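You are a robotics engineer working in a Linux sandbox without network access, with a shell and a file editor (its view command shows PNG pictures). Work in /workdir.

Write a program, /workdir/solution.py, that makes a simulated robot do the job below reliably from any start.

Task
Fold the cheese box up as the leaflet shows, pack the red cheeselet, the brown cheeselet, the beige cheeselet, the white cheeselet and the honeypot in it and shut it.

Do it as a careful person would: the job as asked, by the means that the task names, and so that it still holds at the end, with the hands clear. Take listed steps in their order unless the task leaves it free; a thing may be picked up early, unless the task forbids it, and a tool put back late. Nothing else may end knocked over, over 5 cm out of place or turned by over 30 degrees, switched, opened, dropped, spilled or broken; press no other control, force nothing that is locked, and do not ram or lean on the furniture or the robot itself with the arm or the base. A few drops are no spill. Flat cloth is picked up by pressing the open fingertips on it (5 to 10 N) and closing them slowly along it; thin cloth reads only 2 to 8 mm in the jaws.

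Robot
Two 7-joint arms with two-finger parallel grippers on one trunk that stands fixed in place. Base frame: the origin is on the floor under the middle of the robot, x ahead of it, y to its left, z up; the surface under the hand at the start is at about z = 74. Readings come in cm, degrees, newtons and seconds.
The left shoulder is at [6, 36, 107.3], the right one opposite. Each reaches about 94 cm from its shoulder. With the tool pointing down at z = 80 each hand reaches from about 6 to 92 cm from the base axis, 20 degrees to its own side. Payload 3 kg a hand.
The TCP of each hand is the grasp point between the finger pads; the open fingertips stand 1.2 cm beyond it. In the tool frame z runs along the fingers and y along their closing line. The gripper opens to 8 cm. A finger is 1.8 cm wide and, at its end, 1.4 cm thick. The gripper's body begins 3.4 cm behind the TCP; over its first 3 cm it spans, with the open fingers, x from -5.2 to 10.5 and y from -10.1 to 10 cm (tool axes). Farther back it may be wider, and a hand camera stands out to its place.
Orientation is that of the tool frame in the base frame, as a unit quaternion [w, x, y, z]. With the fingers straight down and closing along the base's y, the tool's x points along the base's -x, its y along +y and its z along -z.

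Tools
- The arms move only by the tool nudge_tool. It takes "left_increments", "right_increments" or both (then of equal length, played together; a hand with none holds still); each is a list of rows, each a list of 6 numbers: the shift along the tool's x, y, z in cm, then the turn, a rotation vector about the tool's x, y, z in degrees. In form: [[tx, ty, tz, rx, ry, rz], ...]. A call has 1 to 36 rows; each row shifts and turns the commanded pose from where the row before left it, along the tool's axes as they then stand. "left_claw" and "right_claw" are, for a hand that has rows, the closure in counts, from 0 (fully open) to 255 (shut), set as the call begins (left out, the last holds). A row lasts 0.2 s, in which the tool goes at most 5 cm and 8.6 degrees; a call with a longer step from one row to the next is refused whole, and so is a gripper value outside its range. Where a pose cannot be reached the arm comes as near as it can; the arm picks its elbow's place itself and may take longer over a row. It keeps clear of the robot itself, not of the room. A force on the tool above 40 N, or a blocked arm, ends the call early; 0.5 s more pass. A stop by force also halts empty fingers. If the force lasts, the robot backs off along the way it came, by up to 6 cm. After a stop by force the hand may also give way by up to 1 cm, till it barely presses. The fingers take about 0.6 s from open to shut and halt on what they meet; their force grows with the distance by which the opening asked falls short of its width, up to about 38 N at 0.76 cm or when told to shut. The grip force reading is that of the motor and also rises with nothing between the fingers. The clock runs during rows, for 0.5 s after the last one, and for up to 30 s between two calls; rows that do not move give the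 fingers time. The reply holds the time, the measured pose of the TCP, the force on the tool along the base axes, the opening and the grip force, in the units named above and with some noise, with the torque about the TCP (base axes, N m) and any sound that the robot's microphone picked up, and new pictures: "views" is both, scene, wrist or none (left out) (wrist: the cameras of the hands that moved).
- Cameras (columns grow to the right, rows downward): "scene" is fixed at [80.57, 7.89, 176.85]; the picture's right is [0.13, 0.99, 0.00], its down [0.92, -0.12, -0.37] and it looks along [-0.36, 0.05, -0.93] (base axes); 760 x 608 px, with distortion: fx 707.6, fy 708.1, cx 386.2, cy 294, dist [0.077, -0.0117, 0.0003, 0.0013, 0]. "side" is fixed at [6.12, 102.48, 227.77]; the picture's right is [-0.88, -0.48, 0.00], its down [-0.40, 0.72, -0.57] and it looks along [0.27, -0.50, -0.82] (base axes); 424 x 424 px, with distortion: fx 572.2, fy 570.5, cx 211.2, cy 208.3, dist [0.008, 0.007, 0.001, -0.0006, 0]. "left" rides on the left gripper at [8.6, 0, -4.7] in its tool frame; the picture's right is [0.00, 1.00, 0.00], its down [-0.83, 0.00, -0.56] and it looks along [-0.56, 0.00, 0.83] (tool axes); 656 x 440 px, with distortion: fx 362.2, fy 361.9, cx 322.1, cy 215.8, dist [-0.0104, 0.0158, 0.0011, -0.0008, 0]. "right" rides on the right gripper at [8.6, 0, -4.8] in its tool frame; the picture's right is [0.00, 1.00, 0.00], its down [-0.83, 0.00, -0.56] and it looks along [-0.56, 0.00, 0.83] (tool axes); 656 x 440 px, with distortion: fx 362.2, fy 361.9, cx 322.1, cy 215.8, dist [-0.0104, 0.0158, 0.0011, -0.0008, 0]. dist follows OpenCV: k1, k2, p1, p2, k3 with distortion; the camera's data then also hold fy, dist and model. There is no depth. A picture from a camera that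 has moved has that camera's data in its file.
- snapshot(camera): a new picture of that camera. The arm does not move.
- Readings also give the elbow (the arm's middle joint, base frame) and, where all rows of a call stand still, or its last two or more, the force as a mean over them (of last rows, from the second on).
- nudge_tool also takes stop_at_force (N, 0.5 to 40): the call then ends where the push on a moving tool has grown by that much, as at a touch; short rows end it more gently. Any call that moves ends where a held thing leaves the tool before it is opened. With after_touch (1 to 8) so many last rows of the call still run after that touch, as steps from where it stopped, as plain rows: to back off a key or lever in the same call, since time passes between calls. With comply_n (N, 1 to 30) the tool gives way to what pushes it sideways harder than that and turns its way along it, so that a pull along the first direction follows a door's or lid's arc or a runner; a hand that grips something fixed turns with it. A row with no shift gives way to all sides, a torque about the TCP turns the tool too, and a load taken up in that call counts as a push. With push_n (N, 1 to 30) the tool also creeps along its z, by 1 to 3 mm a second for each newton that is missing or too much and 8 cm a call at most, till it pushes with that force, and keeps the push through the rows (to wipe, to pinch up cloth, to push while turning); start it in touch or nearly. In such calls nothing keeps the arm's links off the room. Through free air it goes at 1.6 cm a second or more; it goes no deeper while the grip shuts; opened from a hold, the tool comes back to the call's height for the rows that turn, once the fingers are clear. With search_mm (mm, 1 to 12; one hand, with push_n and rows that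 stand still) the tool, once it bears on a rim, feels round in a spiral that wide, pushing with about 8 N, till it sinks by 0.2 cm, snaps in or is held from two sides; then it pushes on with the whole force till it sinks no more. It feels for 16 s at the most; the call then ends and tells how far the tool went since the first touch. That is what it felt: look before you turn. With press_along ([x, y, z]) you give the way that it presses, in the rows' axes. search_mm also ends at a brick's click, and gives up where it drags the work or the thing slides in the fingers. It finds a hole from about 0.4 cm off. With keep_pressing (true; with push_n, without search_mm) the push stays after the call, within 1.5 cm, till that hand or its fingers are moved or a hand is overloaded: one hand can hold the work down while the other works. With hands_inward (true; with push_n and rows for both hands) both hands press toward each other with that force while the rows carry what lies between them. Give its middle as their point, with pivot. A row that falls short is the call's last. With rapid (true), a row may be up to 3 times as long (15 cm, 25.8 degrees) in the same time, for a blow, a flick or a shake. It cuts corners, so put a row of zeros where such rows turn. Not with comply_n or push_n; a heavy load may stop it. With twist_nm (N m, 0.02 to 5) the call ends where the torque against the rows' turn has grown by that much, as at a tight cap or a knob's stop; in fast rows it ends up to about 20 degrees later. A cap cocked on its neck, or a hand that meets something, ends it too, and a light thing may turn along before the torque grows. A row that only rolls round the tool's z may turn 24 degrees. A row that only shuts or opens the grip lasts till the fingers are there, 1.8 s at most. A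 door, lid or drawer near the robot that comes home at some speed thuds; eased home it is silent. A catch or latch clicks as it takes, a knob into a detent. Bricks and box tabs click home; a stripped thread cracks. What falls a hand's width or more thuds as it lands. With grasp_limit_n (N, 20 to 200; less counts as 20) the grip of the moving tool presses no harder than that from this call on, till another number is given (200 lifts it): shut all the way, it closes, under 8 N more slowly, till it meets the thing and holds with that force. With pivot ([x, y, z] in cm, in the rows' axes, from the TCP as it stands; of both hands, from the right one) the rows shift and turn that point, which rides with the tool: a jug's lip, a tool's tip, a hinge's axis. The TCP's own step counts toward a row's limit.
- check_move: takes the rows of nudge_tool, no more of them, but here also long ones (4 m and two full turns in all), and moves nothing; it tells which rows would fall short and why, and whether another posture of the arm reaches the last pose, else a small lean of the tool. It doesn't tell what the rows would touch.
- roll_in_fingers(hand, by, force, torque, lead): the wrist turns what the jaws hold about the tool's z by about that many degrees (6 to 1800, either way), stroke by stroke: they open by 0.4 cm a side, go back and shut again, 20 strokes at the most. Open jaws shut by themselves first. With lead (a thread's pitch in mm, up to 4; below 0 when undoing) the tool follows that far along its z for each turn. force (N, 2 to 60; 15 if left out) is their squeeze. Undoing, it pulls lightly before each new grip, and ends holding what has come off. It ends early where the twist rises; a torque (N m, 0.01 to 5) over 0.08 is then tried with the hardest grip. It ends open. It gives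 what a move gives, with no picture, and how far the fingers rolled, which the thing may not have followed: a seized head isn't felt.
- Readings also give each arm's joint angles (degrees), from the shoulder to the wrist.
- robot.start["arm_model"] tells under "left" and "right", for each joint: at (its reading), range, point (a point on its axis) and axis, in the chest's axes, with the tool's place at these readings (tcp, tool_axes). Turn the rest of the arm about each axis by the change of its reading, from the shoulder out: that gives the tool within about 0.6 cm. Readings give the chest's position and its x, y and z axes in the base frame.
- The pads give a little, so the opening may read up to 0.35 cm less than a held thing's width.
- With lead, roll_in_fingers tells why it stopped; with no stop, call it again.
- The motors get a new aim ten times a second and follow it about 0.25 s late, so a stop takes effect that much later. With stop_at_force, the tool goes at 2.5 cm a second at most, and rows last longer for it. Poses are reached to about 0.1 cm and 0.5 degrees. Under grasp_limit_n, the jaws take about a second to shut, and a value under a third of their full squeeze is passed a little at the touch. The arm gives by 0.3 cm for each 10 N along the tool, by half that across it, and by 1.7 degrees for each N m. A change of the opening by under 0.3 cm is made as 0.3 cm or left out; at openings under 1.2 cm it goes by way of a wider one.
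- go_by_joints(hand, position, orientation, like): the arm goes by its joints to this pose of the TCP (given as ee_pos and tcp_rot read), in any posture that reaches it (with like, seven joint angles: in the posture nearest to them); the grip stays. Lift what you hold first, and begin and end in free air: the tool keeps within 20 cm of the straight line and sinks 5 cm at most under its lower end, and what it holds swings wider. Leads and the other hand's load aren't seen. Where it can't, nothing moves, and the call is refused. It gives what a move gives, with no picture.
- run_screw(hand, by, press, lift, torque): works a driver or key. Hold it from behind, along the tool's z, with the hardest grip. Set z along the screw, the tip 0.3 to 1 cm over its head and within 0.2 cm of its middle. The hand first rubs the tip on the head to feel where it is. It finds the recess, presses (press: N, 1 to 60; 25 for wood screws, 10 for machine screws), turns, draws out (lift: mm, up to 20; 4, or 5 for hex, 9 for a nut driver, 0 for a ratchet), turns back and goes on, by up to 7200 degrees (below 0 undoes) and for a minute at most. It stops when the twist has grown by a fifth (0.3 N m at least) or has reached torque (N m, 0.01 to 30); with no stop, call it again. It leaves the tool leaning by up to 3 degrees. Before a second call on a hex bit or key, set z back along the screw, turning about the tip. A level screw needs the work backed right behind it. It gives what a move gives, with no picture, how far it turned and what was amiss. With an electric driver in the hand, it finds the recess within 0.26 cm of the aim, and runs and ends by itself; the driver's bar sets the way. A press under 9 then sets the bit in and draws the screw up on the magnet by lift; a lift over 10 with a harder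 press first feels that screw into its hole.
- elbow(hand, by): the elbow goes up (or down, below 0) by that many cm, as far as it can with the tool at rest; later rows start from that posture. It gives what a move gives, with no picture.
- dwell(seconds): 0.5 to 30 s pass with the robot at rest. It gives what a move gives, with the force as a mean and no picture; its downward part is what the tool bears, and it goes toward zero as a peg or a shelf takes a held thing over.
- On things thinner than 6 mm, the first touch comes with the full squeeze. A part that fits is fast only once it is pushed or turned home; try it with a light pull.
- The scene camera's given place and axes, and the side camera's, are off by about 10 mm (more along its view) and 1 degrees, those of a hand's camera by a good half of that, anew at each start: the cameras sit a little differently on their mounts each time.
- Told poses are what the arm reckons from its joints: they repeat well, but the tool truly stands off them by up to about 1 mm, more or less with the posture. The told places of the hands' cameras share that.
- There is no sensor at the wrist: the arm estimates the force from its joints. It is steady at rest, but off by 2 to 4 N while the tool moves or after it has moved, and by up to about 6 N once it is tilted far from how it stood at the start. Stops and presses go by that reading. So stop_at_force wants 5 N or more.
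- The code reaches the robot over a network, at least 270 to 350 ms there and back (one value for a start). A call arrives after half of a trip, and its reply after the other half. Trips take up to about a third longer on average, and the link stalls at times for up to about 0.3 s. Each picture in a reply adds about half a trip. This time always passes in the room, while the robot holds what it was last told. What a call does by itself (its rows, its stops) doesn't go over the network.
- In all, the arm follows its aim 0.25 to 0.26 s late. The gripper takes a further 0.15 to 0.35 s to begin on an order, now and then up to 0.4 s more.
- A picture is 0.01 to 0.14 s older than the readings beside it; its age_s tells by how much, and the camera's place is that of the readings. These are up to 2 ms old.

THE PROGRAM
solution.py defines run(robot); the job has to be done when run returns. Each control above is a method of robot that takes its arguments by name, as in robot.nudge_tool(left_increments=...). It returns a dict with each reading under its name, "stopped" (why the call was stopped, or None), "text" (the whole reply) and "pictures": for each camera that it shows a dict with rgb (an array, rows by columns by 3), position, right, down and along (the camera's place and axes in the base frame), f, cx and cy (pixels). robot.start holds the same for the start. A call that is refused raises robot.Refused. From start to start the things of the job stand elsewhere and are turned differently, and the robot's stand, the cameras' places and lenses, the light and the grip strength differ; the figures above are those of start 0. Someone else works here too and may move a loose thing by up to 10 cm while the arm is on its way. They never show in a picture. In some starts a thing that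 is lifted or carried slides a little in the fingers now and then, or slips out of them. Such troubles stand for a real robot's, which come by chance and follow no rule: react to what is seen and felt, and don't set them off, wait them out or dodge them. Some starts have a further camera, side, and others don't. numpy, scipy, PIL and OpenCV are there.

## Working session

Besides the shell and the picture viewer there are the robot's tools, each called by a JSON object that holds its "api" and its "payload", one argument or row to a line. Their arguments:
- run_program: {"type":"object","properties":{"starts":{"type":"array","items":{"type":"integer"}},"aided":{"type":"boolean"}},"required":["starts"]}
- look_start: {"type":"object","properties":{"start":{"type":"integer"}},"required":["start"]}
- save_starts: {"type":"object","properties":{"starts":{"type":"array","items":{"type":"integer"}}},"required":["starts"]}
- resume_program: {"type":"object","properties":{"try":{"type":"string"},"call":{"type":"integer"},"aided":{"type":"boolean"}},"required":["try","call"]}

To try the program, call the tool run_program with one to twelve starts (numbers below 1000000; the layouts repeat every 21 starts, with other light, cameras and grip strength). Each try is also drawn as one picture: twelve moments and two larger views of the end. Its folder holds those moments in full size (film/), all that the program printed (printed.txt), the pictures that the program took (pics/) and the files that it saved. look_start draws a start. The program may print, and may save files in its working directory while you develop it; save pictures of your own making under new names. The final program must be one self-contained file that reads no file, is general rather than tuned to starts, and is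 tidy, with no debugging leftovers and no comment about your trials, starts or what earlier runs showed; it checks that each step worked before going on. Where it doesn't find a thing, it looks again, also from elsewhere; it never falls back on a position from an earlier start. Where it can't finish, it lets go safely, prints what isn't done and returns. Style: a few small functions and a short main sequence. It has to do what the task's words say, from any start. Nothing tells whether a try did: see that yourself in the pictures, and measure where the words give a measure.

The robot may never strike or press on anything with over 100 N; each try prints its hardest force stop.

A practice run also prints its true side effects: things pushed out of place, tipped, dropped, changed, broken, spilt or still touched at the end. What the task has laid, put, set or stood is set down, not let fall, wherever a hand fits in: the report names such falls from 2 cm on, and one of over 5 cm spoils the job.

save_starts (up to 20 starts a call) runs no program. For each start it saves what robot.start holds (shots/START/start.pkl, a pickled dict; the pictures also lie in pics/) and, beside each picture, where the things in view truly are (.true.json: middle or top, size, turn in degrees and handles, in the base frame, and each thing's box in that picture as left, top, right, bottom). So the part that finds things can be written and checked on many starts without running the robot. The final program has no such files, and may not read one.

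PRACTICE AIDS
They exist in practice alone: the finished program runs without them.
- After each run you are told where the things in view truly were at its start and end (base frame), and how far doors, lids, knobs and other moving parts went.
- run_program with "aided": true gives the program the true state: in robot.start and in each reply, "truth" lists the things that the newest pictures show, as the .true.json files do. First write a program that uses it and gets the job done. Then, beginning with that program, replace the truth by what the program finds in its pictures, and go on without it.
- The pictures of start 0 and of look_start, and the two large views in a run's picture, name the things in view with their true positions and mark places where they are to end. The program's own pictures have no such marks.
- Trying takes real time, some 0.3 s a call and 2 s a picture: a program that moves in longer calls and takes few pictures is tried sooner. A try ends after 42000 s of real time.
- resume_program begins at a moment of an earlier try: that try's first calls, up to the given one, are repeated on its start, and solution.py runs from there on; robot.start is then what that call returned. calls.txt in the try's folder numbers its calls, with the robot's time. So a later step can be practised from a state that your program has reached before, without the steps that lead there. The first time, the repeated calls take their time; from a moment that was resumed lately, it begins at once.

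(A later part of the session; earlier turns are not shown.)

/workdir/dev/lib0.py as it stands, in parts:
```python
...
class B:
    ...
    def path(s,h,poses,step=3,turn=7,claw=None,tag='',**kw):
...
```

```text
truly, at the start (base frame, cm): cheese box middle [48.6, -4.4, 74.1], turned -64.0 degrees; red cheeselet middle [69.5, 42.9, 75.2], turned 68.0 degrees; cheese box inside top [48.7, -4.3, 74.3], turned -64.0 degrees; brown cheeselet middle [46.4, 24.9, 75.2], turned -76.0 degrees; beige cheeselet middle [70.0, 27.8, 75.2], turned 50.0 degrees; white cheeselet middle [69.4, -42.9, 75.2], turned 75.0 degrees; honeypot middle [54.0, -28.6, 75.5], turned -167.0 degrees; cheese box right side middle [53.4, -14.4, 74.1], turned to 0.0 degrees (shut 90.0, open 0.0); cheese box right back ear middle [63.8, -9.4, 74.1], turned to 0.0 degrees (shut 90.0, open 0.0); cheese box right front ear middle [42.8, -19.5, 74.1], turned to -0.0 degrees (shut 90.0, open 0.0); cheese box right lid wing middle [73.7, -3.5, 74.1], turned to 0.0 degrees (shut 90.0, open 0.0); cheese box left back ear middle [54.2, 10.6, 74.1], turned to 0.0 degrees (shut 90.0, open 0.0); cheese box left lid wing middle [65.0, 14.7, 74.1], turned to 0.0 degrees (shut 90.0, open 0.0); cheese box back wall middle [59.1, 0.6, 74.1], turned to -0.0 degrees (shut 90.0, open 0.0); cheese box left side middle [43.8, 5.6, 74.1], turned to 0.0 degrees (shut 90.0, open 0.0); box leaflet middle [97.2, -7.7, 87.3], turned -93.0 degrees
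truly, at the end (base frame, cm): cheese box middle [52.1, -3.8, 74.1], turned 3.0 degrees; red cheeselet middle [56.2, -7.7, 75.5], turned 116.0 degrees; cheese box inside top [52.1, -3.7, 74.3], turned 3.0 degrees; brown cheeselet middle [48.2, -8.0, 75.5], turned -120.0 degrees; beige cheeselet middle [56.1, 0.1, 75.5], turned 7.0 degrees; white cheeselet middle [47.9, -0.3, 75.5], turned 123.0 degrees; honeypot middle [51.9, -4.2, 75.8], turned -165.0 degrees; cheese box wall top middle [52.5, -12.7, 79.1], turned to 87.5 degrees (shut 90.0, open 0.0); cheese box front wall middle [52.5, -13.0, 76.6], turned to 89.4 degrees (shut 90.0, open 0.0); cheese box inner wall middle [52.5, -12.3, 76.7], turned to 91.7 degrees (shut 90.0, open 0.0); cheese box left front ear middle [46.8, -12.9, 76.6], turned to 89.6 degrees (shut 90.0, open 0.0); cheese box lid flap middle [52.5, -11.9, 76.4], turned to 85.1 degrees (shut 90.0, open 0.0); cheese box right front ear middle [58.3, -12.4, 76.6], turned to 89.6 degrees (shut 90.0, open 0.0); cheese box back wall middle [51.7, 5.4, 76.6], turned to 87.6 degrees (shut 90.0, open 0.0); cheese box lid middle [52.1, -3.1, 78.7], turned to 94.6 degrees (shut 90.0, open 0.0); cheese box right back ear middle [57.6, 5.3, 76.6], turned to 89.5 degrees (shut 90.0, open 0.0)
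truly, parts that move: cheese box right side turns from 90 (shut) to 0 (open) degrees: 0 at the start, 0 to 147.3 on the way, 89.2 at the end; cheese box right back ear turns from 90 (shut) to 0 (open) degrees: 0 at the start, -27.2 to 163 on the way, 89.5 at the end; cheese box right front ear turns from 90 (shut) to 0 (open) degrees: -0 at the start, -26.8 to 158.1 on the way, 89.6 at the end; cheese box right lid wing turns from 90 (shut) to 0 (open) degrees: 0 at the start, -0.2 to 155.9 on the way, 91 at the end; cheese box left back ear turns from 90 (shut) to 0 (open) degrees: 0 at the start, -19.2 to 166.9 on the way, 89.6 at the end; cheese box left lid wing turns from 90 (shut) to 0 (open) degrees: 0 at the start, -0.3 to 158.2 on the way, 92.3 at the end; cheese box back wall turns from 90 (shut) to 0 (open) degrees: -0 at the start, -2.9 to 90.6 on the way, 87.6 at the end; cheese box left side turns from 90 (shut) to 0 (open) degrees: 0 at the start, 0 to 144.4 on the way, 89.6 at the end
To fold the panel ('side', 1): the fingers did not meet the card's edge.
The box is folded, packed and shut.

start 224: the program ran to its end; ended at 2233 s after 848 calls; force stops 0; side effects: none; picture: runs/108_start224/film.png
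truly, at the start (base frame, cm): cheese box middle [63.0, 19.9, 74.1], turned 120.0 degrees; red cheeselet middle [56.0, 40.1, 75.2], turned -174.0 degrees; cheese box inside top [62.8, 19.8, 74.3], turned 120.0 degrees; brown cheeselet middle [82.0, 38.2, 75.2], turned -120.0 degrees; beige cheeselet middle [47.7, 52.5, 75.2], turned 36.0 degrees; white cheeselet middle [83.4, -38.0, 75.2], turned 75.0 degrees; honeypot middle [67.5, -23.1, 75.5], turned 81.0 degrees; cheese box left lid wing middle [48.0, -0.3, 74.1], turned to 0.0 degrees (shut 90.0, open 0.0); cheese box left back ear middle [58.4, 4.5, 74.1], turned to 0.0 degrees (shut 90.0, open 0.0); cheese box right back ear middle [47.4, 23.8, 74.1], turned to 0.0 degrees (shut 90.0, open 0.0); cheese box right side middle [57.4, 29.6, 74.1], turned to 0.0 degrees (shut 90.0, open 0.0); cheese box right lid wing middle [37.9, 17.3, 74.1], turned to 0.0 degrees (shut 90.0, open 0.0); cheese box left side middle [68.5, 10.3, 74.1], turned to 0.0 degrees (shut 90.0, open 0.0); cheese box lid middle [43.2, 8.6, 74.1], turned to 0.0 degrees (shut 90.0, open 0.0); cheese box back wall middle [52.9, 14.1, 74.1], turned to -0.0 degrees (shut 90.0, open 0.0); cheese box lid flap middle [34.0, 3.4, 74.1], turned to 0.0 degrees (shut 90.0, open 0.0)
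truly, at the end (base frame, cm): cheese box middle [53.0, 4.1, 74.1], turned 178.0 degrees; red cheeselet middle [57.1, 7.9, 75.5], turned 140.0 degrees; cheese box inside top [53.0, 3.9, 74.3], turned 178.0 degrees; brown cheeselet middle [49.0, 8.3, 75.5], turned -75.0 degrees; beige cheeselet middle [56.6, 0.0, 75.5], turned 79.0 degrees; white cheeselet middle [48.9, 0.2, 75.5], turned -57.0 degrees; honeypot middle [52.9, 3.8, 75.8], turned 77.0 degrees; cheese box wall top middle [53.3, 12.9, 79.1], turned to 87.3 degrees (shut 90.0, open 0.0); cheese box front wall middle [53.3, 13.2, 76.6], turned to 89.4 degrees (shut 90.0, open 0.0); cheese box inner wall middle [53.3, 12.5, 76.7], turned to 91.8 degrees (shut 90.0, open 0.0); cheese box right front ear middle [47.6, 13.1, 76.6], turned to 89.6 degrees (shut 90.0, open 0.0); cheese box left front ear middle [59.0, 12.7, 76.6], turned to 89.6 degrees (shut 90.0, open 0.0); cheese box lid flap middle [53.3, 12.1, 76.4], turned to 85.1 degrees (shut 90.0, open 0.0); cheese box lid middle [53.0, 3.3, 78.7], turned to 94.6 degrees (shut 90.0, open 0.0); cheese box back wall middle [52.7, -5.2, 76.6], turned to 87.6 degrees (shut 90.0, open 0.0); cheese box left back ear middle [58.7, -5.0, 76.6], turned to 89.5 degrees (shut 90.0, open 0.0)
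truly, parts that move: cheese box left lid wing turns from 90 (shut) to 0 (open) degrees: 0 at the start, 0 to 162.5 on the way, 94.9 at the end; cheese box left back ear turns from 90 (shut) to 0 (open) degrees: 0 at the start, -27.8 to 163.7 on the way, 89.5 at the end; cheese box right back ear turns from 90 (shut) to 0 (open) degrees: 0 at the start, -28.2 to 164.2 on the way, 89.6 at the end; cheese box right side turns from 90 (shut) to 0 (open) degrees: 0 at the start, 0 to 148.1 on the way, 89.6 at the end; cheese box right lid wing turns from 90 (shut) to 0 (open) degrees: 0 at the start, -0.1 to 158.1 on the way, 92.3 at the end; cheese box left side turns from 90 (shut) to 0 (open) degrees: 0 at the start, 0 to 147.9 on the way, 89.6 at the end; cheese box lid turns from 90 (shut) to 0 (open) degrees: 0 at the start, -2.6 to 94.6 on the way, 94.6 at the end; cheese box back wall turns from 90 (shut) to 0 (open) degrees: -0 at the start, -4.1 to 90.7 on the way, 87.6 at the end
To pack the white cheeselet: the right hand fell short (stopped in row 4 (right hand): the held thing left the tool; the commanded pose is now the measured one).
The box is folded, packed and shut.

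start 225: the program ran to its end; ended at 2040 s after 775 calls; force stops 2, the hardest at 40 N; side effects: none; picture: runs/108_start225/film.png
truly, at the start (base frame, cm): cheese box middle [51.5, 5.8, 74.1], turned 3.0 degrees; red cheeselet middle [44.6, 47.6, 75.2], turned 106.0 degrees; cheese box inside top [51.5, 6.0, 74.3], turned 3.0 degrees; brown cheeselet middle [63.6, 48.2, 75.2], turned 24.0 degrees; beige cheeselet middle [75.3, 31.6, 75.2], turned 150.0 degrees; white cheeselet middle [60.9, -23.9, 75.2], turned -144.0 degrees; honeypot middle [79.2, -22.6, 75.5], turned 165.0 degrees; cheese box lid middle [50.5, 28.5, 74.1], turned to 0.0 degrees (shut 90.0, open 0.0); cheese box left lid wing middle [40.4, 28.4, 74.1], turned to 0.0 degrees (shut 90.0, open 0.0); cheese box back wall middle [51.0, 17.4, 74.1], turned to -0.0 degrees (shut 90.0, open 0.0); cheese box lid flap middle [50.0, 39.1, 74.1], turned to 0.0 degrees (shut 90.0, open 0.0); cheese box right lid wing middle [60.6, 29.3, 74.1], turned to 0.0 degrees (shut 90.0, open 0.0); cheese box left back ear middle [39.9, 16.9, 74.1], turned to 0.0 degrees (shut 90.0, open 0.0); cheese box inner wall middle [52.2, -11.3, 74.1], turned to 0.0 degrees (shut 90.0, open 0.0); cheese box wall top middle [52.1, -8.6, 74.1], turned to -0.0 degrees (shut 90.0, open 0.0); cheese box front wall middle [52.0, -5.8, 74.1], turned to -0.0 degrees (shut 90.0, open 0.0)
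truly, at the end (base frame, cm): cheese box middle [52.1, -4.6, 74.1], turned 1.0 degrees; red cheeselet middle [56.2, -8.6, 75.5], turned 152.0 degrees; cheese box inside top [52.1, -4.5, 74.3], turned 1.0 degrees; brown cheeselet middle [48.4, -8.8, 75.5], turned -20.0 degrees; beige cheeselet middle [55.7, -0.7, 75.5], turned 107.0 degrees; white cheeselet middle [48.3, -0.8, 75.5], turned -98.0 degrees; cheese box wall top middle [52.3, -13.5, 79.1], turned to 86.8 degrees (shut 90.0, open 0.0); cheese box front wall middle [52.3, -13.8, 76.6], turned to 89.4 degrees (shut 90.0, open 0.0); cheese box inner wall middle [52.3, -13.1, 76.7], turned to 92.4 degrees (shut 90.0, open 0.0); cheese box left front ear middle [46.6, -13.6, 76.6], turned to 89.6 degrees (shut 90.0, open 0.0); cheese box right front ear middle [58.1, -13.3, 76.6], turned to 89.6 degrees (shut 90.0, open 0.0); cheese box lid flap middle [52.3, -12.6, 76.4], turned to 85.1 degrees (shut 90.0, open 0.0); cheese box lid middle [52.1, -3.9, 78.7], turned to 94.6 degrees (shut 90.0, open 0.0); cheese box back wall middle [51.9, 4.6, 76.6], turned to 87.6 degrees (shut 90.0, open 0.0); cheese box right back ear middle [57.8, 4.3, 76.6], turned to 89.5 degrees (shut 90.0, open 0.0); cheese box left back ear middle [46.0, 4.1, 76.6], turned to 89.5 degrees (shut 90.0, open 0.0)
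truly, parts that move: cheese box lid turns from 90 (shut) to 0 (open) degrees: 0 at the start, -2.6 to 94.6 on the way, 94.6 at the end; cheese box left lid wing turns from 90 (shut) to 0 (open) degrees: 0 at the start, -0.2 to 156.7 on the way, 91.9 at the end; cheese box back wall turns from 90 (shut) to 0 (open) degrees: -0 at the start, -4.6 to 90.6 on the way, 87.6 at the end; cheese box lid flap turns from 90 (shut) to 0 (open) degrees: 0 at the start, 0 to 103.4 on the way, 85.1 at the end; cheese box right lid wing turns from 90 (shut) to 0 (open) degrees: 0 at the start, 0 to 160.4 on the way, 93.9 at the end; cheese box left back ear turns from 90 (shut) to 0 (open) degrees: 0 at the start, -27.8 to 166.1 on the way, 89.5 at the end; cheese box inner wall turns from 90 (shut) to 0 (open) degrees: 0 at the start, 0 to 110.6 on the way, 92.4 at the end; cheese box wall top turns from 90 (shut) to 0 (open) degrees: -0 at the start, -0.1 to 98.6 on the way, 86.8 at the end
The box is folded, packed and shut.

start 226: the program ran to its end; ended at 2118 s after 825 calls; force stops 1, the hardest at 40 N; side effects: none; picture: runs/108_start226/film.png
truly, at the start (base frame, cm): cheese box middle [57.7, -15.8, 74.1], turned -34.0 degrees; red cheeselet middle [54.2, 25.7, 75.2], turned 112.0 degrees; cheese box inside top [57.8, -15.7, 74.3], turned -34.0 degrees; brown cheeselet middle [66.4, 24.5, 75.2], turned 130.0 degrees; beige cheeselet middle [93.8, 25.4, 75.2], turned -10.0 degrees; white cheeselet middle [76.9, -35.9, 75.2], turned 149.0 degrees; honeypot middle [70.9, -47.1, 75.5], turned 106.0 degrees; cheese box left lid wing middle [62.1, 9.0, 74.1], turned to 0.0 degrees (shut 90.0, open 0.0); cheese box front wall middle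 [51.2, -25.5, 74.1], turned to -0.0 degrees (shut 90.0, open 0.0); cheese box right front ear middle [60.4, -31.7, 74.1], turned to -0.0 degrees (shut 90.0, open 0.0); cheese box wall top middle [49.7, -27.8, 74.1], turned to -0.0 degrees (shut 90.0, open 0.0); cheese box inner wall middle [48.2, -30.1, 74.1], turned to 0.0 degrees (shut 90.0, open 0.0); cheese box left back ear middle [54.9, 0.0, 74.1], turned to 0.0 degrees (shut 90.0, open 0.0); cheese box right side middle [67.0, -22.0, 74.1], turned to 0.0 degrees (shut 90.0, open 0.0); cheese box left front ear middle [42.0, -19.4, 74.1], turned to -0.0 degrees (shut 90.0, open 0.0); cheese box lid middle [70.4, 3.1, 74.1], turned to 0.0 degrees (shut 90.0, open 0.0)
truly, at the end (base frame, cm): cheese box middle [53.0, -3.4, 74.1], turned 1.0 degrees; red cheeselet middle [57.0, -7.2, 75.5], turned 159.0 degrees; cheese box inside top [53.0, -3.3, 74.3], turned 1.0 degrees; brown cheeselet middle [49.0, -7.4, 75.5], turned 89.0 degrees; beige cheeselet middle [56.8, 0.5, 75.5], turned -56.0 degrees; white cheeselet middle [49.3, 0.3, 75.5], turned -136.0 degrees; honeypot middle [53.0, -3.7, 75.8], turned 106.0 degrees; cheese box wall top middle [53.1, -12.3, 79.1], turned to 88.0 degrees (shut 90.0, open 0.0); cheese box front wall middle [53.1, -12.6, 76.6], turned to 89.4 degrees (shut 90.0, open 0.0); cheese box inner wall middle [53.1, -11.9, 76.7], turned to 91.2 degrees (shut 90.0, open 0.0); cheese box left front ear middle [47.3, -12.4, 76.6], turned to 89.6 degrees (shut 90.0, open 0.0); cheese box right front ear middle [58.8, -12.2, 76.6], turned to 89.6 degrees (shut 90.0, open 0.0); cheese box lid flap middle [53.1, -11.4, 76.4], turned to 85.1 degrees (shut 90.0, open 0.0); cheese box back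 wall middle [52.8, 5.8, 76.6], turned to 87.6 degrees (shut 90.0, open 0.0); cheese box right back ear middle [58.8, 5.5, 76.6], turned to 89.5 degrees (shut 90.0, open 0.0); cheese box left back ear middle [46.9, 5.3, 76.6], turned to 89.6 degrees (shut 90.0, open 0.0)
truly, parts that move: cheese box left lid wing turns from 90 (shut) to 0 (open) degrees: 0 at the start, -0.3 to 160.7 on the way, 93.7 at the end; cheese box front wall turns from 90 (shut) to 0 (open) degrees: -0 at the start, -1 to 90.8 on the way, 89.4 at the end; cheese box right front ear turns from 90 (shut) to 0 (open) degrees: -0 at the start, -26 to 159 on the way, 89.6 at the end; cheese box wall top turns from 90 (shut) to 0 (open) degrees: -0 at the start, -0.1 to 98.7 on the way, 88 at the end; cheese box inner wall turns from 90 (shut) to 0 (open) degrees: 0 at the start, 0 to 109.7 on the way, 91.2 at the end; cheese box left back ear turns from 90 (shut) to 0 (open) degrees: 0 at the start, -22.7 to 162.7 on the way, 89.6 at the end; cheese box right side turns from 90 (shut) to 0 (open) degrees: 0 at the start, 0 to 147 on the way, 89.1 at the end; cheese box left front ear turns from 90 (shut) to 0 (open) degrees: -0 at the start, -22.3 to 162.1 on the way, 89.6 at the end
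The box is folded, packed and shut.

start 228: the program ran to its end; ended at 2166 s after 808 calls; force stops 0; side effects: none; picture: runs/108_start228/film.png
truly, at the start (base frame, cm): cheese box middle [50.7, 10.7, 74.1], turned 126.0 degrees; red cheeselet middle [82.5, 25.5, 75.2], turned 151.0 degrees; cheese box inside top [50.6, 10.6, 74.3], turned 126.0 degrees; brown cheeselet middle [62.9, 37.0, 75.2], turned 38.0 degrees; beige cheeselet middle [71.3, 28.0, 75.2], turned 90.0 degrees; white cheeselet middle [58.2, -26.5, 75.2], turned 92.0 degrees; honeypot middle [69.4, -23.4, 75.5], turned -74.0 degrees; cheese box right front ear middle [53.7, 26.6, 74.1], turned to -0.0 degrees (shut 90.0, open 0.0); cheese box right side middle [44.2, 19.7, 74.1], turned to 0.0 degrees (shut 90.0, open 0.0); cheese box left back ear middle [47.9, -5.1, 74.1], turned to 0.0 degrees (shut 90.0, open 0.0); cheese box left side middle [57.2, 1.7, 74.1], turned to -0.0 degrees (shut 90.0, open 0.0); cheese box left lid wing middle [38.0, -11.1, 74.1], turned to 0.0 degrees (shut 90.0, open 0.0); cheese box front wall middle [60.1, 17.5, 74.1], turned to -0.0 degrees (shut 90.0, open 0.0); cheese box wall top middle [62.4, 19.2, 74.1], turned to -0.0 degrees (shut 90.0, open 0.0); cheese box back wall middle [41.3, 3.8, 74.1], turned to -0.0 degrees (shut 90.0, open 0.0); cheese box inner wall middle [64.6, 20.8, 74.1], turned to 0.0 degrees (shut 90.0, open 0.0)
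truly, at the end (base frame, cm): cheese box middle [52.3, 3.2, 74.1], turned -180.0 degrees; red cheeselet middle [56.5, 7.3, 75.5], turned 166.0 degrees; cheese box inside top [52.3, 3.0, 74.3], turned -180.0 degrees; brown cheeselet middle [48.7, 7.1, 75.5], turned 82.0 degrees; white cheeselet middle [48.8, -0.6, 75.5], turned 47.0 degrees; honeypot middle [52.8, 3.2, 75.8], turned -14.0 degrees; cheese box wall top middle [52.3, 12.1, 79.1], turned to 89.6 degrees (shut 90.0, open 0.0); cheese box front wall middle [52.3, 12.4, 76.6], turned to 89.4 degrees (shut 90.0, open 0.0); cheese box inner wall middle [52.3, 11.7, 76.6], turned to 89.6 degrees (shut 90.0, open 0.0); cheese box right front ear middle [46.6, 12.0, 76.6], turned to 89.6 degrees (shut 90.0, open 0.0); cheese box left front ear middle [58.1, 12.0, 76.6], turned to 89.6 degrees (shut 90.0, open 0.0); cheese box lid flap middle [52.3, 11.2, 76.4], turned to 85.1 degrees (shut 90.0, open 0.0); cheese box back wall middle [52.3, -6.1, 76.6], turned to 87.6 degrees (shut 90.0, open 0.0); cheese box right back ear middle [46.5, -5.6, 76.6], turned to 89.5 degrees (shut 90.0, open 0.0); cheese box left back ear middle [58.3, -5.6, 76.6], turned to 89.5 degrees (shut 90.0, open 0.0); cheese box lid middle [52.3, 2.5, 78.7], turned to 94.6 degrees (shut 90.0, open 0.0)
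truly, parts that move: cheese box right front ear turns from 90 (shut) to 0 (open) degrees: -0 at the start, -44.1 to 164 on the way, 89.6 at the end; cheese box right side turns from 90 (shut) to 0 (open) degrees: 0 at the start, 0 to 152.2 on the way, 90.9 at the end; cheese box left back ear turns from 90 (shut) to 0 (open) degrees: 0 at the start, -22.4 to 166 on the way, 89.5 at the end; cheese box left side turns from 90 (shut) to 0 (open) degrees: -0 at the start, -0 to 145.7 on the way, 89.6 at the end; cheese box left lid wing turns from 90 (shut) to 0 (open) degrees: 0 at the start, -0.2 to 157.6 on the way, 91.9 at the end; cheese box front wall turns from 90 (shut) to 0 (open) degrees: -0 at the start, -0.8 to 90.9 on the way, 89.4 at the end; cheese box wall top turns from 90 (shut) to 0 (open) degrees: -0 at the start, -0.1 to 98.5 on the way, 89.6 at the end; cheese box back wall turns from 90 (shut) to 0 (open) degrees: -0 at the start, -4.4 to 90.5 on the way, 87.6 at the end
To push the blank to its place: the fingers missed the white cheeselet.
To push the blank to its place: the right hand fell short (stopped in row 22 (right hand): the force on the tool changed by as much as was asked; the commanded pose now lies on the row's line, as far along as the tool got).
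The box is folded, packed and shut.

start 229: the program ran to its end; ended at 2227 s after 881 calls; force stops 1, the hardest at 42 N; side effects: none; picture: runs/108_start229/film.png
truly, at the start (base frame, cm): cheese box middle [63.4, 24.0, 74.1], turned 53.0 degrees; red cheeselet middle [92.7, 29.7, 75.2], turned -45.0 degrees; cheese box inside top [63.2, 24.1, 74.3], turned 53.0 degrees; brown cheeselet middle [89.3, 48.8, 75.2], turned -175.0 degrees; beige cheeselet middle [76.5, 51.3, 75.2], turned 170.0 degrees; white cheeselet middle [81.8, -19.7, 75.2], turned -153.0 degrees; honeypot middle [55.3, -3.1, 75.5], turned -61.0 degrees; cheese box left front ear middle [65.9, 8.0, 74.1], turned to -0.0 degrees (shut 90.0, open 0.0); cheese box inner wall middle [77.0, 13.5, 74.1], turned to 0.0 degrees (shut 90.0, open 0.0); cheese box left side middle [56.6, 15.1, 74.1], turned to 0.0 degrees (shut 90.0, open 0.0); cheese box lid flap middle [36.8, 44.2, 74.1], turned to 0.0 degrees (shut 90.0, open 0.0); cheese box wall top middle [74.8, 15.2, 74.1], turned to -0.0 degrees (shut 90.0, open 0.0); cheese box front wall middle [72.6, 16.9, 74.1], turned to -0.0 degrees (shut 90.0, open 0.0); cheese box right lid wing middle [51.2, 46.0, 74.1], turned to 0.0 degrees (shut 90.0, open 0.0)
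truly, at the end (base frame, cm): cheese box middle [55.0, -3.4, 74.1], turned 2.0 degrees; red cheeselet middle [59.2, -7.4, 75.5], turned 3.0 degrees; cheese box inside top [55.0, -3.2, 74.3], turned 2.0 degrees; brown cheeselet middle [51.5, -7.8, 75.5], turned 138.0 degrees; beige cheeselet middle [58.6, 0.6, 75.5], turned 125.0 degrees; white cheeselet middle [50.9, 0.4, 75.5], turned -106.0 degrees; honeypot middle [55.0, -3.7, 75.8], turned -59.0 degrees; cheese box wall top middle [55.4, -12.3, 79.1], turned to 86.9 degrees (shut 90.0, open 0.0); cheese box front wall middle [55.4, -12.6, 76.6], turned to 89.4 degrees (shut 90.0, open 0.0); cheese box inner wall middle [55.3, -11.9, 76.7], turned to 92.2 degrees (shut 90.0, open 0.0); cheese box left front ear middle [49.6, -12.5, 76.6], turned to 89.6 degrees (shut 90.0, open 0.0); cheese box right front ear middle [61.1, -12.0, 76.6], turned to 89.6 degrees (shut 90.0, open 0.0); cheese box lid flap middle [55.3, -11.4, 76.4], turned to 85.1 degrees (shut 90.0, open 0.0); cheese box back wall middle [54.6, 5.8, 76.6], turned to 87.6 degrees (shut 90.0, open 0.0); cheese box right back ear middle [60.5, 5.7, 76.6], turned to 89.5 degrees (shut 90.0, open 0.0); cheese box lid middle [54.9, -2.7, 78.7], turned to 94.6 degrees (shut 90.0, open 0.0)
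truly, parts that move: cheese box left front ear turns from 90 (shut) to 0 (open) degrees: -0 at the start, -12.4 to 160.3 on the way, 89.6 at the end; cheese box inner wall turns from 90 (shut) to 0 (open) degrees: 0 at the start, 0 to 109.7 on the way, 92.2 at the end; cheese box left side turns from 90 (shut) to 0 (open) degrees: 0 at the start, 0 to 142 on the way, 89.6 at the end; cheese box lid flap turns from 90 (shut) to 0 (open) degrees: 0 at the start, 0 to 100.3 on the way, 85.1 at the end; cheese box wall top turns from 90 (shut) to 0 (open) degrees: -0 at the start, -0.1 to 98.7 on the way, 86.9 at the end; cheese box front wall turns from 90 (shut) to 0 (open) degrees: -0 at the start, -1.9 to 91.2 on the way, 89.4 at the end; cheese box right lid wing turns from 90 (shut) to 0 (open) degrees: 0 at the start, -0.1 to 151.5 on the way, 88.5 at the end; cheese box back wall turns from 90 (shut) to 0 (open) degrees: -0 at the start, -4.8 to 90.6 on the way, 87.6 at the end
To pack the beige cheeselet: the fingers missed the beige cheeselet.
To pack the beige cheeselet: the beige cheeselet is no longer where it was.
The box is folded, packed and shut.
```

```bash
cd /workdir; md5sum solution.py; wc -l solution.py; ls runs | tail -20; ls runs/108_start225 runs/108_start225/film; ls runs/108_start225/pics | tail -20; cat runs/108_start225/printed.txt; echo ----; cat runs/108_start228/printed.txt; ls runs/108_start228/pics | tail -20
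```

```text
ff1a264c97339e35083f48af9eb4d4af  solution.py
1340 solution.py
105_start132
105_start134
105_start135
105_start137
105_start138
105_start143
106_start114
107_start143
108_start20
108_start210
108_start211
108_start215
108_start217
108_start220
108_start223
108_start224
108_start225
108_start226
108_start228
108_start229
runs/108_start225:
calls.txt
film
film.png
pics
printed.txt
solution.py

runs/108_start225/film:
00_0s.png
01_61s.png
02_106s.png
03_186s.png
04_311s.png
05_501s.png
06_696s.png
07_959s.png
08_1180s.png
09_1473s.png
10_1730s.png
11_2040s.png
772_left.json
772_left.png
773_right.json
773_right.png
776_right.json
776_right.png
788_left.json
788_left.png
789_right.json
789_right.png
793_right.json
793_right.png
805_left.json
805_left.png
806_right.json
806_right.png
838_left.json
838_left.png
839_right.json
839_right.png
The box is folded, packed and shut.
----
To push the blank to its place: the fingers missed the white cheeselet.
To push the blank to its place: the right hand fell short (stopped in row 22 (right hand): the force on the tool changed by as much as was asked; the commanded pose now lies on the row's line, as far along as the tool got).
The box is folded, packed and shut.
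805_left.json
805_left.png
806_right.json
806_right.png
809_right.json
809_right.png
822_left.json
822_left.png
823_right.json
823_right.png
826_right.json
826_right.png
840_left.json
840_left.png
841_right.json
841_right.png
873_left.json
873_left.png
874_right.json
874_right.png
```

View /workdir/runs/108_start225/film.png

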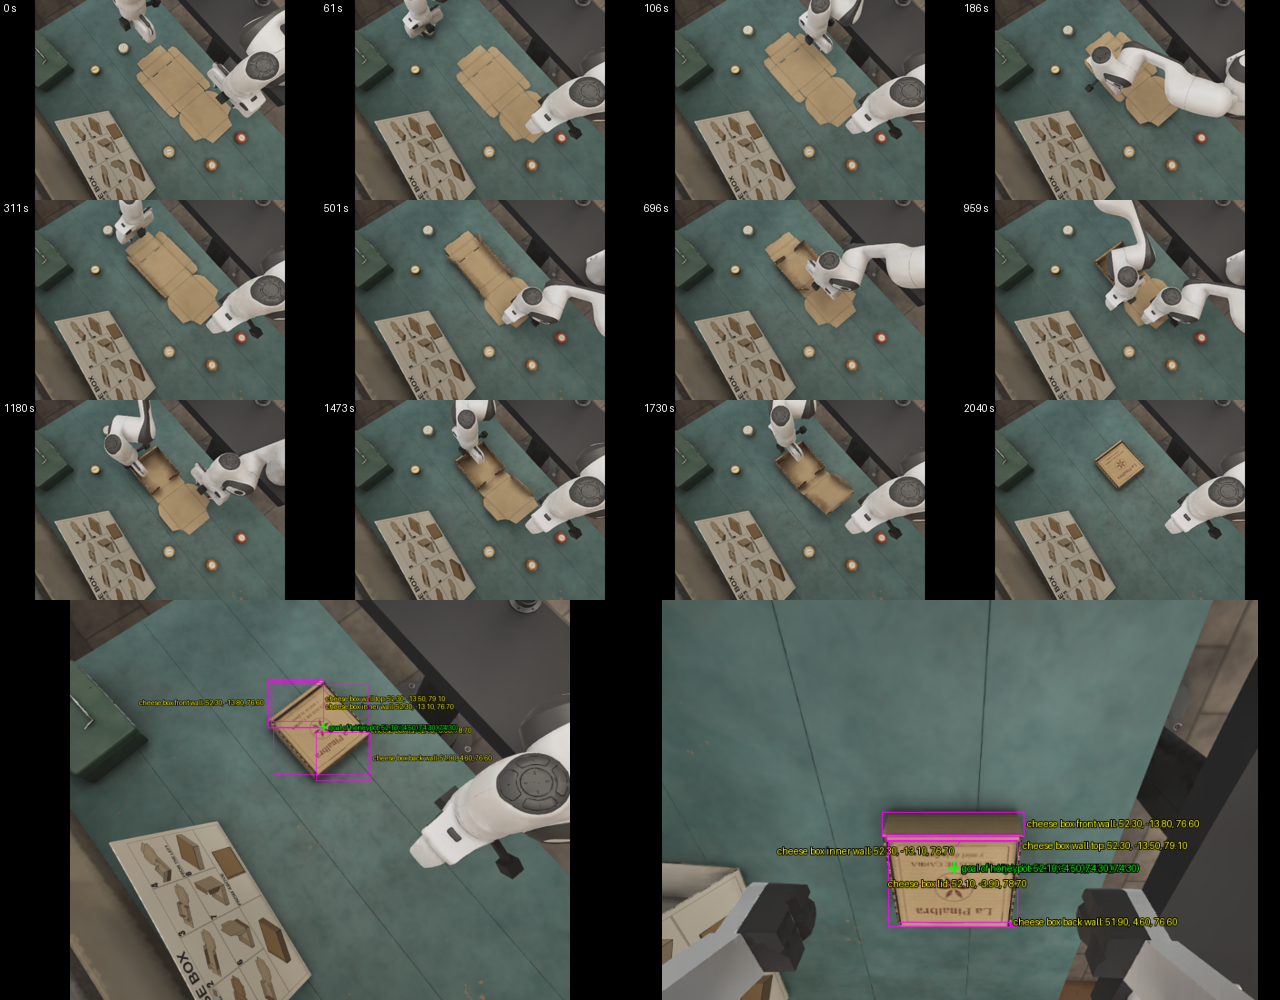

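View /workdir/runs/108_start228/film.png

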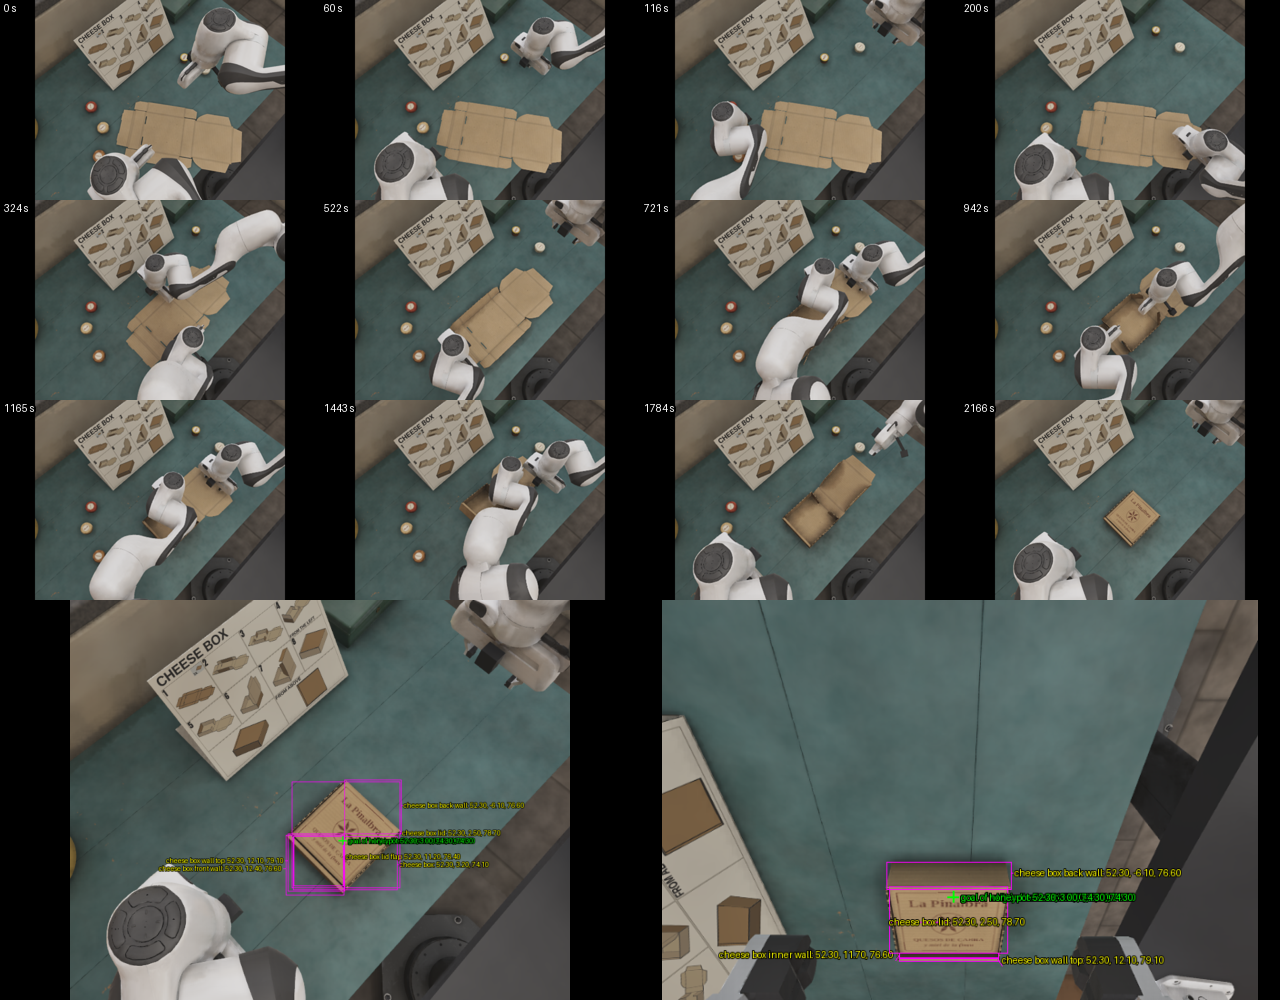

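```bash
cd /workdir; for s in 225 228; do echo == $s; ls runs/108_start$s/pics/*.png | tail -32 | xargs -n1 basename | tr '\n' ' '; echo; done; grep -n "def " solution.py | sed -n 1,200p | tail -50; sed -n '/^def run/,$p' solution.py
```

```text
== 225
570_right.png 592_left.png 593_right.png 617_left.png 618_right.png 630_left.png 631_right.png 653_left.png 654_right.png 679_left.png 680_right.png 696_left.png 697_right.png 709_left.png 710_right.png 723_left.png 737_left.png 738_right.png 741_left.png 755_left.png 756_right.png 759_left.png 772_left.png 773_right.png 776_right.png 788_left.png 789_right.png 793_right.png 805_left.png 806_right.png 838_left.png 839_right.png 
== 228
636_left.png 637_right.png 648_left.png 649_right.png 672_left.png 673_right.png 698_left.png 699_right.png 714_left.png 715_right.png 728_left.png 729_right.png 741_left.png 754_left.png 755_right.png 758_left.png 771_left.png 772_right.png 775_left.png 787_left.png 788_right.png 791_left.png 805_left.png 806_right.png 809_right.png 822_left.png 823_right.png 826_right.png 840_left.png 841_right.png 873_left.png 874_right.png 
865:def plan_push(bench):
888:def push_blank(bench, hand, camera, point, out, path):
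889:    def at(pose, height, away=0.0):
901:def drag_blank(bench, way):
912:def ray(angle):
917:def swung(pose, pivot, out, angle):
923:def bear_down(hand):
932:def hold(hand, box, u, v, camera, gap=8, lean=0):
937:def lift_edge(hand, box, hinge, out, edge, camera, top, preload, gap=0, wait=0):
949:    def at(angle, depth):
959:def fold_over(hand, box, hinge, out, width, start, goal, wait):
963:    def at(angle, lead=0.0):
975:def start_side(bench, side):
985:def raise_side(bench, side, goal, wait):
991:def pinch_ear(bench, side):
995:    def at(angle, height):
1009:def turn_ear(bench, side, end):
1014:    def at(angle, away=0.0):
1027:def start_front(bench):
1032:def square_side(hand, box, side):
1040:def way_over(box):
1049:def roll_front(bench):
1066:def latch_front(hand, box):
1087:def press_wall(bench):
1093:def grip_wall(hand, pose):
1101:def slide_tray(bench, place):
1108:def tip_tray(hand, at, top, step, wait):
1121:def start_wing(bench, side):
1131:def raise_back(bench, wait):
1136:    def at(angle):
1144:def raise_wing(bench, side, goal, wait):
1157:def lid_end(wall, slope):
1162:def bend_flap(bench):
1176:def edge_pose(box, point, shaft):
1181:def lower_lid(bench):
1188:    def at(slope):
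1202:def tuck_flap(bench):
1207:    def on_flap(slope, flap):
1224:def shut_lid(bench):
1229:def press_lid(bench):
1234:def ensure(bench, what, done, action, *arguments, hinges=(), tries=3):
1250:def crease(bench, hinge, least, action, *arguments, **others):
1256:def slide(bench, x):
1261:def push_into_place(bench):
1274:def lay_out(bench):
1281:def fold_tray(bench):
1298:def fold_lid(bench):
1319:def fill(bench):
1324:def shut(bench):
1329:def run(robot):
def run(robot):
    bench = Bench(robot)
    steps = {"find the things": Bench.survey, "lay out the blank": lay_out, "fold the tray": fold_tray,
             "fold the lid": fold_lid, "pack the box": fill, "shut the box": shut}
    for done, step in enumerate(steps.values()):
        try:
            step(bench)
        except (Failed, robot.Refused) as trouble:
            print(f"Stopped: {trouble}. Not done: {', '.join(list(steps)[done:])}.")
            bench.let_go()
            return
    print("The box is folded, packed and shut.")
```

```bash
cd /workdir; for d in runs/108_*; do echo "== $d"; grep -n -i -E "stop|force" $d/calls.txt | head -5; done; head -5 runs/108_start225/calls.txt; tail -5 runs/108_start225/calls.txt
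```

```text
== runs/108_start20
== runs/108_start210
== runs/108_start211
== runs/108_start215
== runs/108_start217
== runs/108_start220
== runs/108_start223
== runs/108_start224
== runs/108_start225
== runs/108_start226
== runs/108_start228
== runs/108_start229
1 1.1 s nudge_tool
2 3.2 s nudge_tool
3 4.3 s nudge_tool
4 5.5 s nudge_tool
5 7.0 s nudge_tool
771 2033.7 s nudge_tool
772 2036.7 s go_by_joints
773 2038.4 s go_by_joints
774 2038.7 s snapshot
775 2039.2 s snapshot
```

```bash
cd /workdir; cat > /tmp/sheet108.py <<'E'
import glob,os
from PIL import Image,ImageDraw
runs=sorted(glob.glob('runs/108_*'),key=lambda d:int(d.split('start')[1]))
W,H=328,220
for part in (0,1):
    sheet=Image.new('RGB',(W*4,H*6))
    for i,d in enumerate(runs[part*6:part*6+6]):
        p=sorted(glob.glob(d+'/pics/*.png'),key=lambda f:int(os.path.basename(f).split('_')[0]))[-4:]
        for j,f in enumerate(p):
            im=Image.open(f).convert('RGB').resize((W,H))
            ImageDraw.Draw(im).text((3,3),d.split('_')[1]+' '+os.path.basename(f),fill=(255,255,0))
            sheet.paste(im,(j*W,i*H))
    sheet.save(f'/tmp/sheet108_{part}.png')
E
python3 /tmp/sheet108.py
```

```text
(no output)
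```

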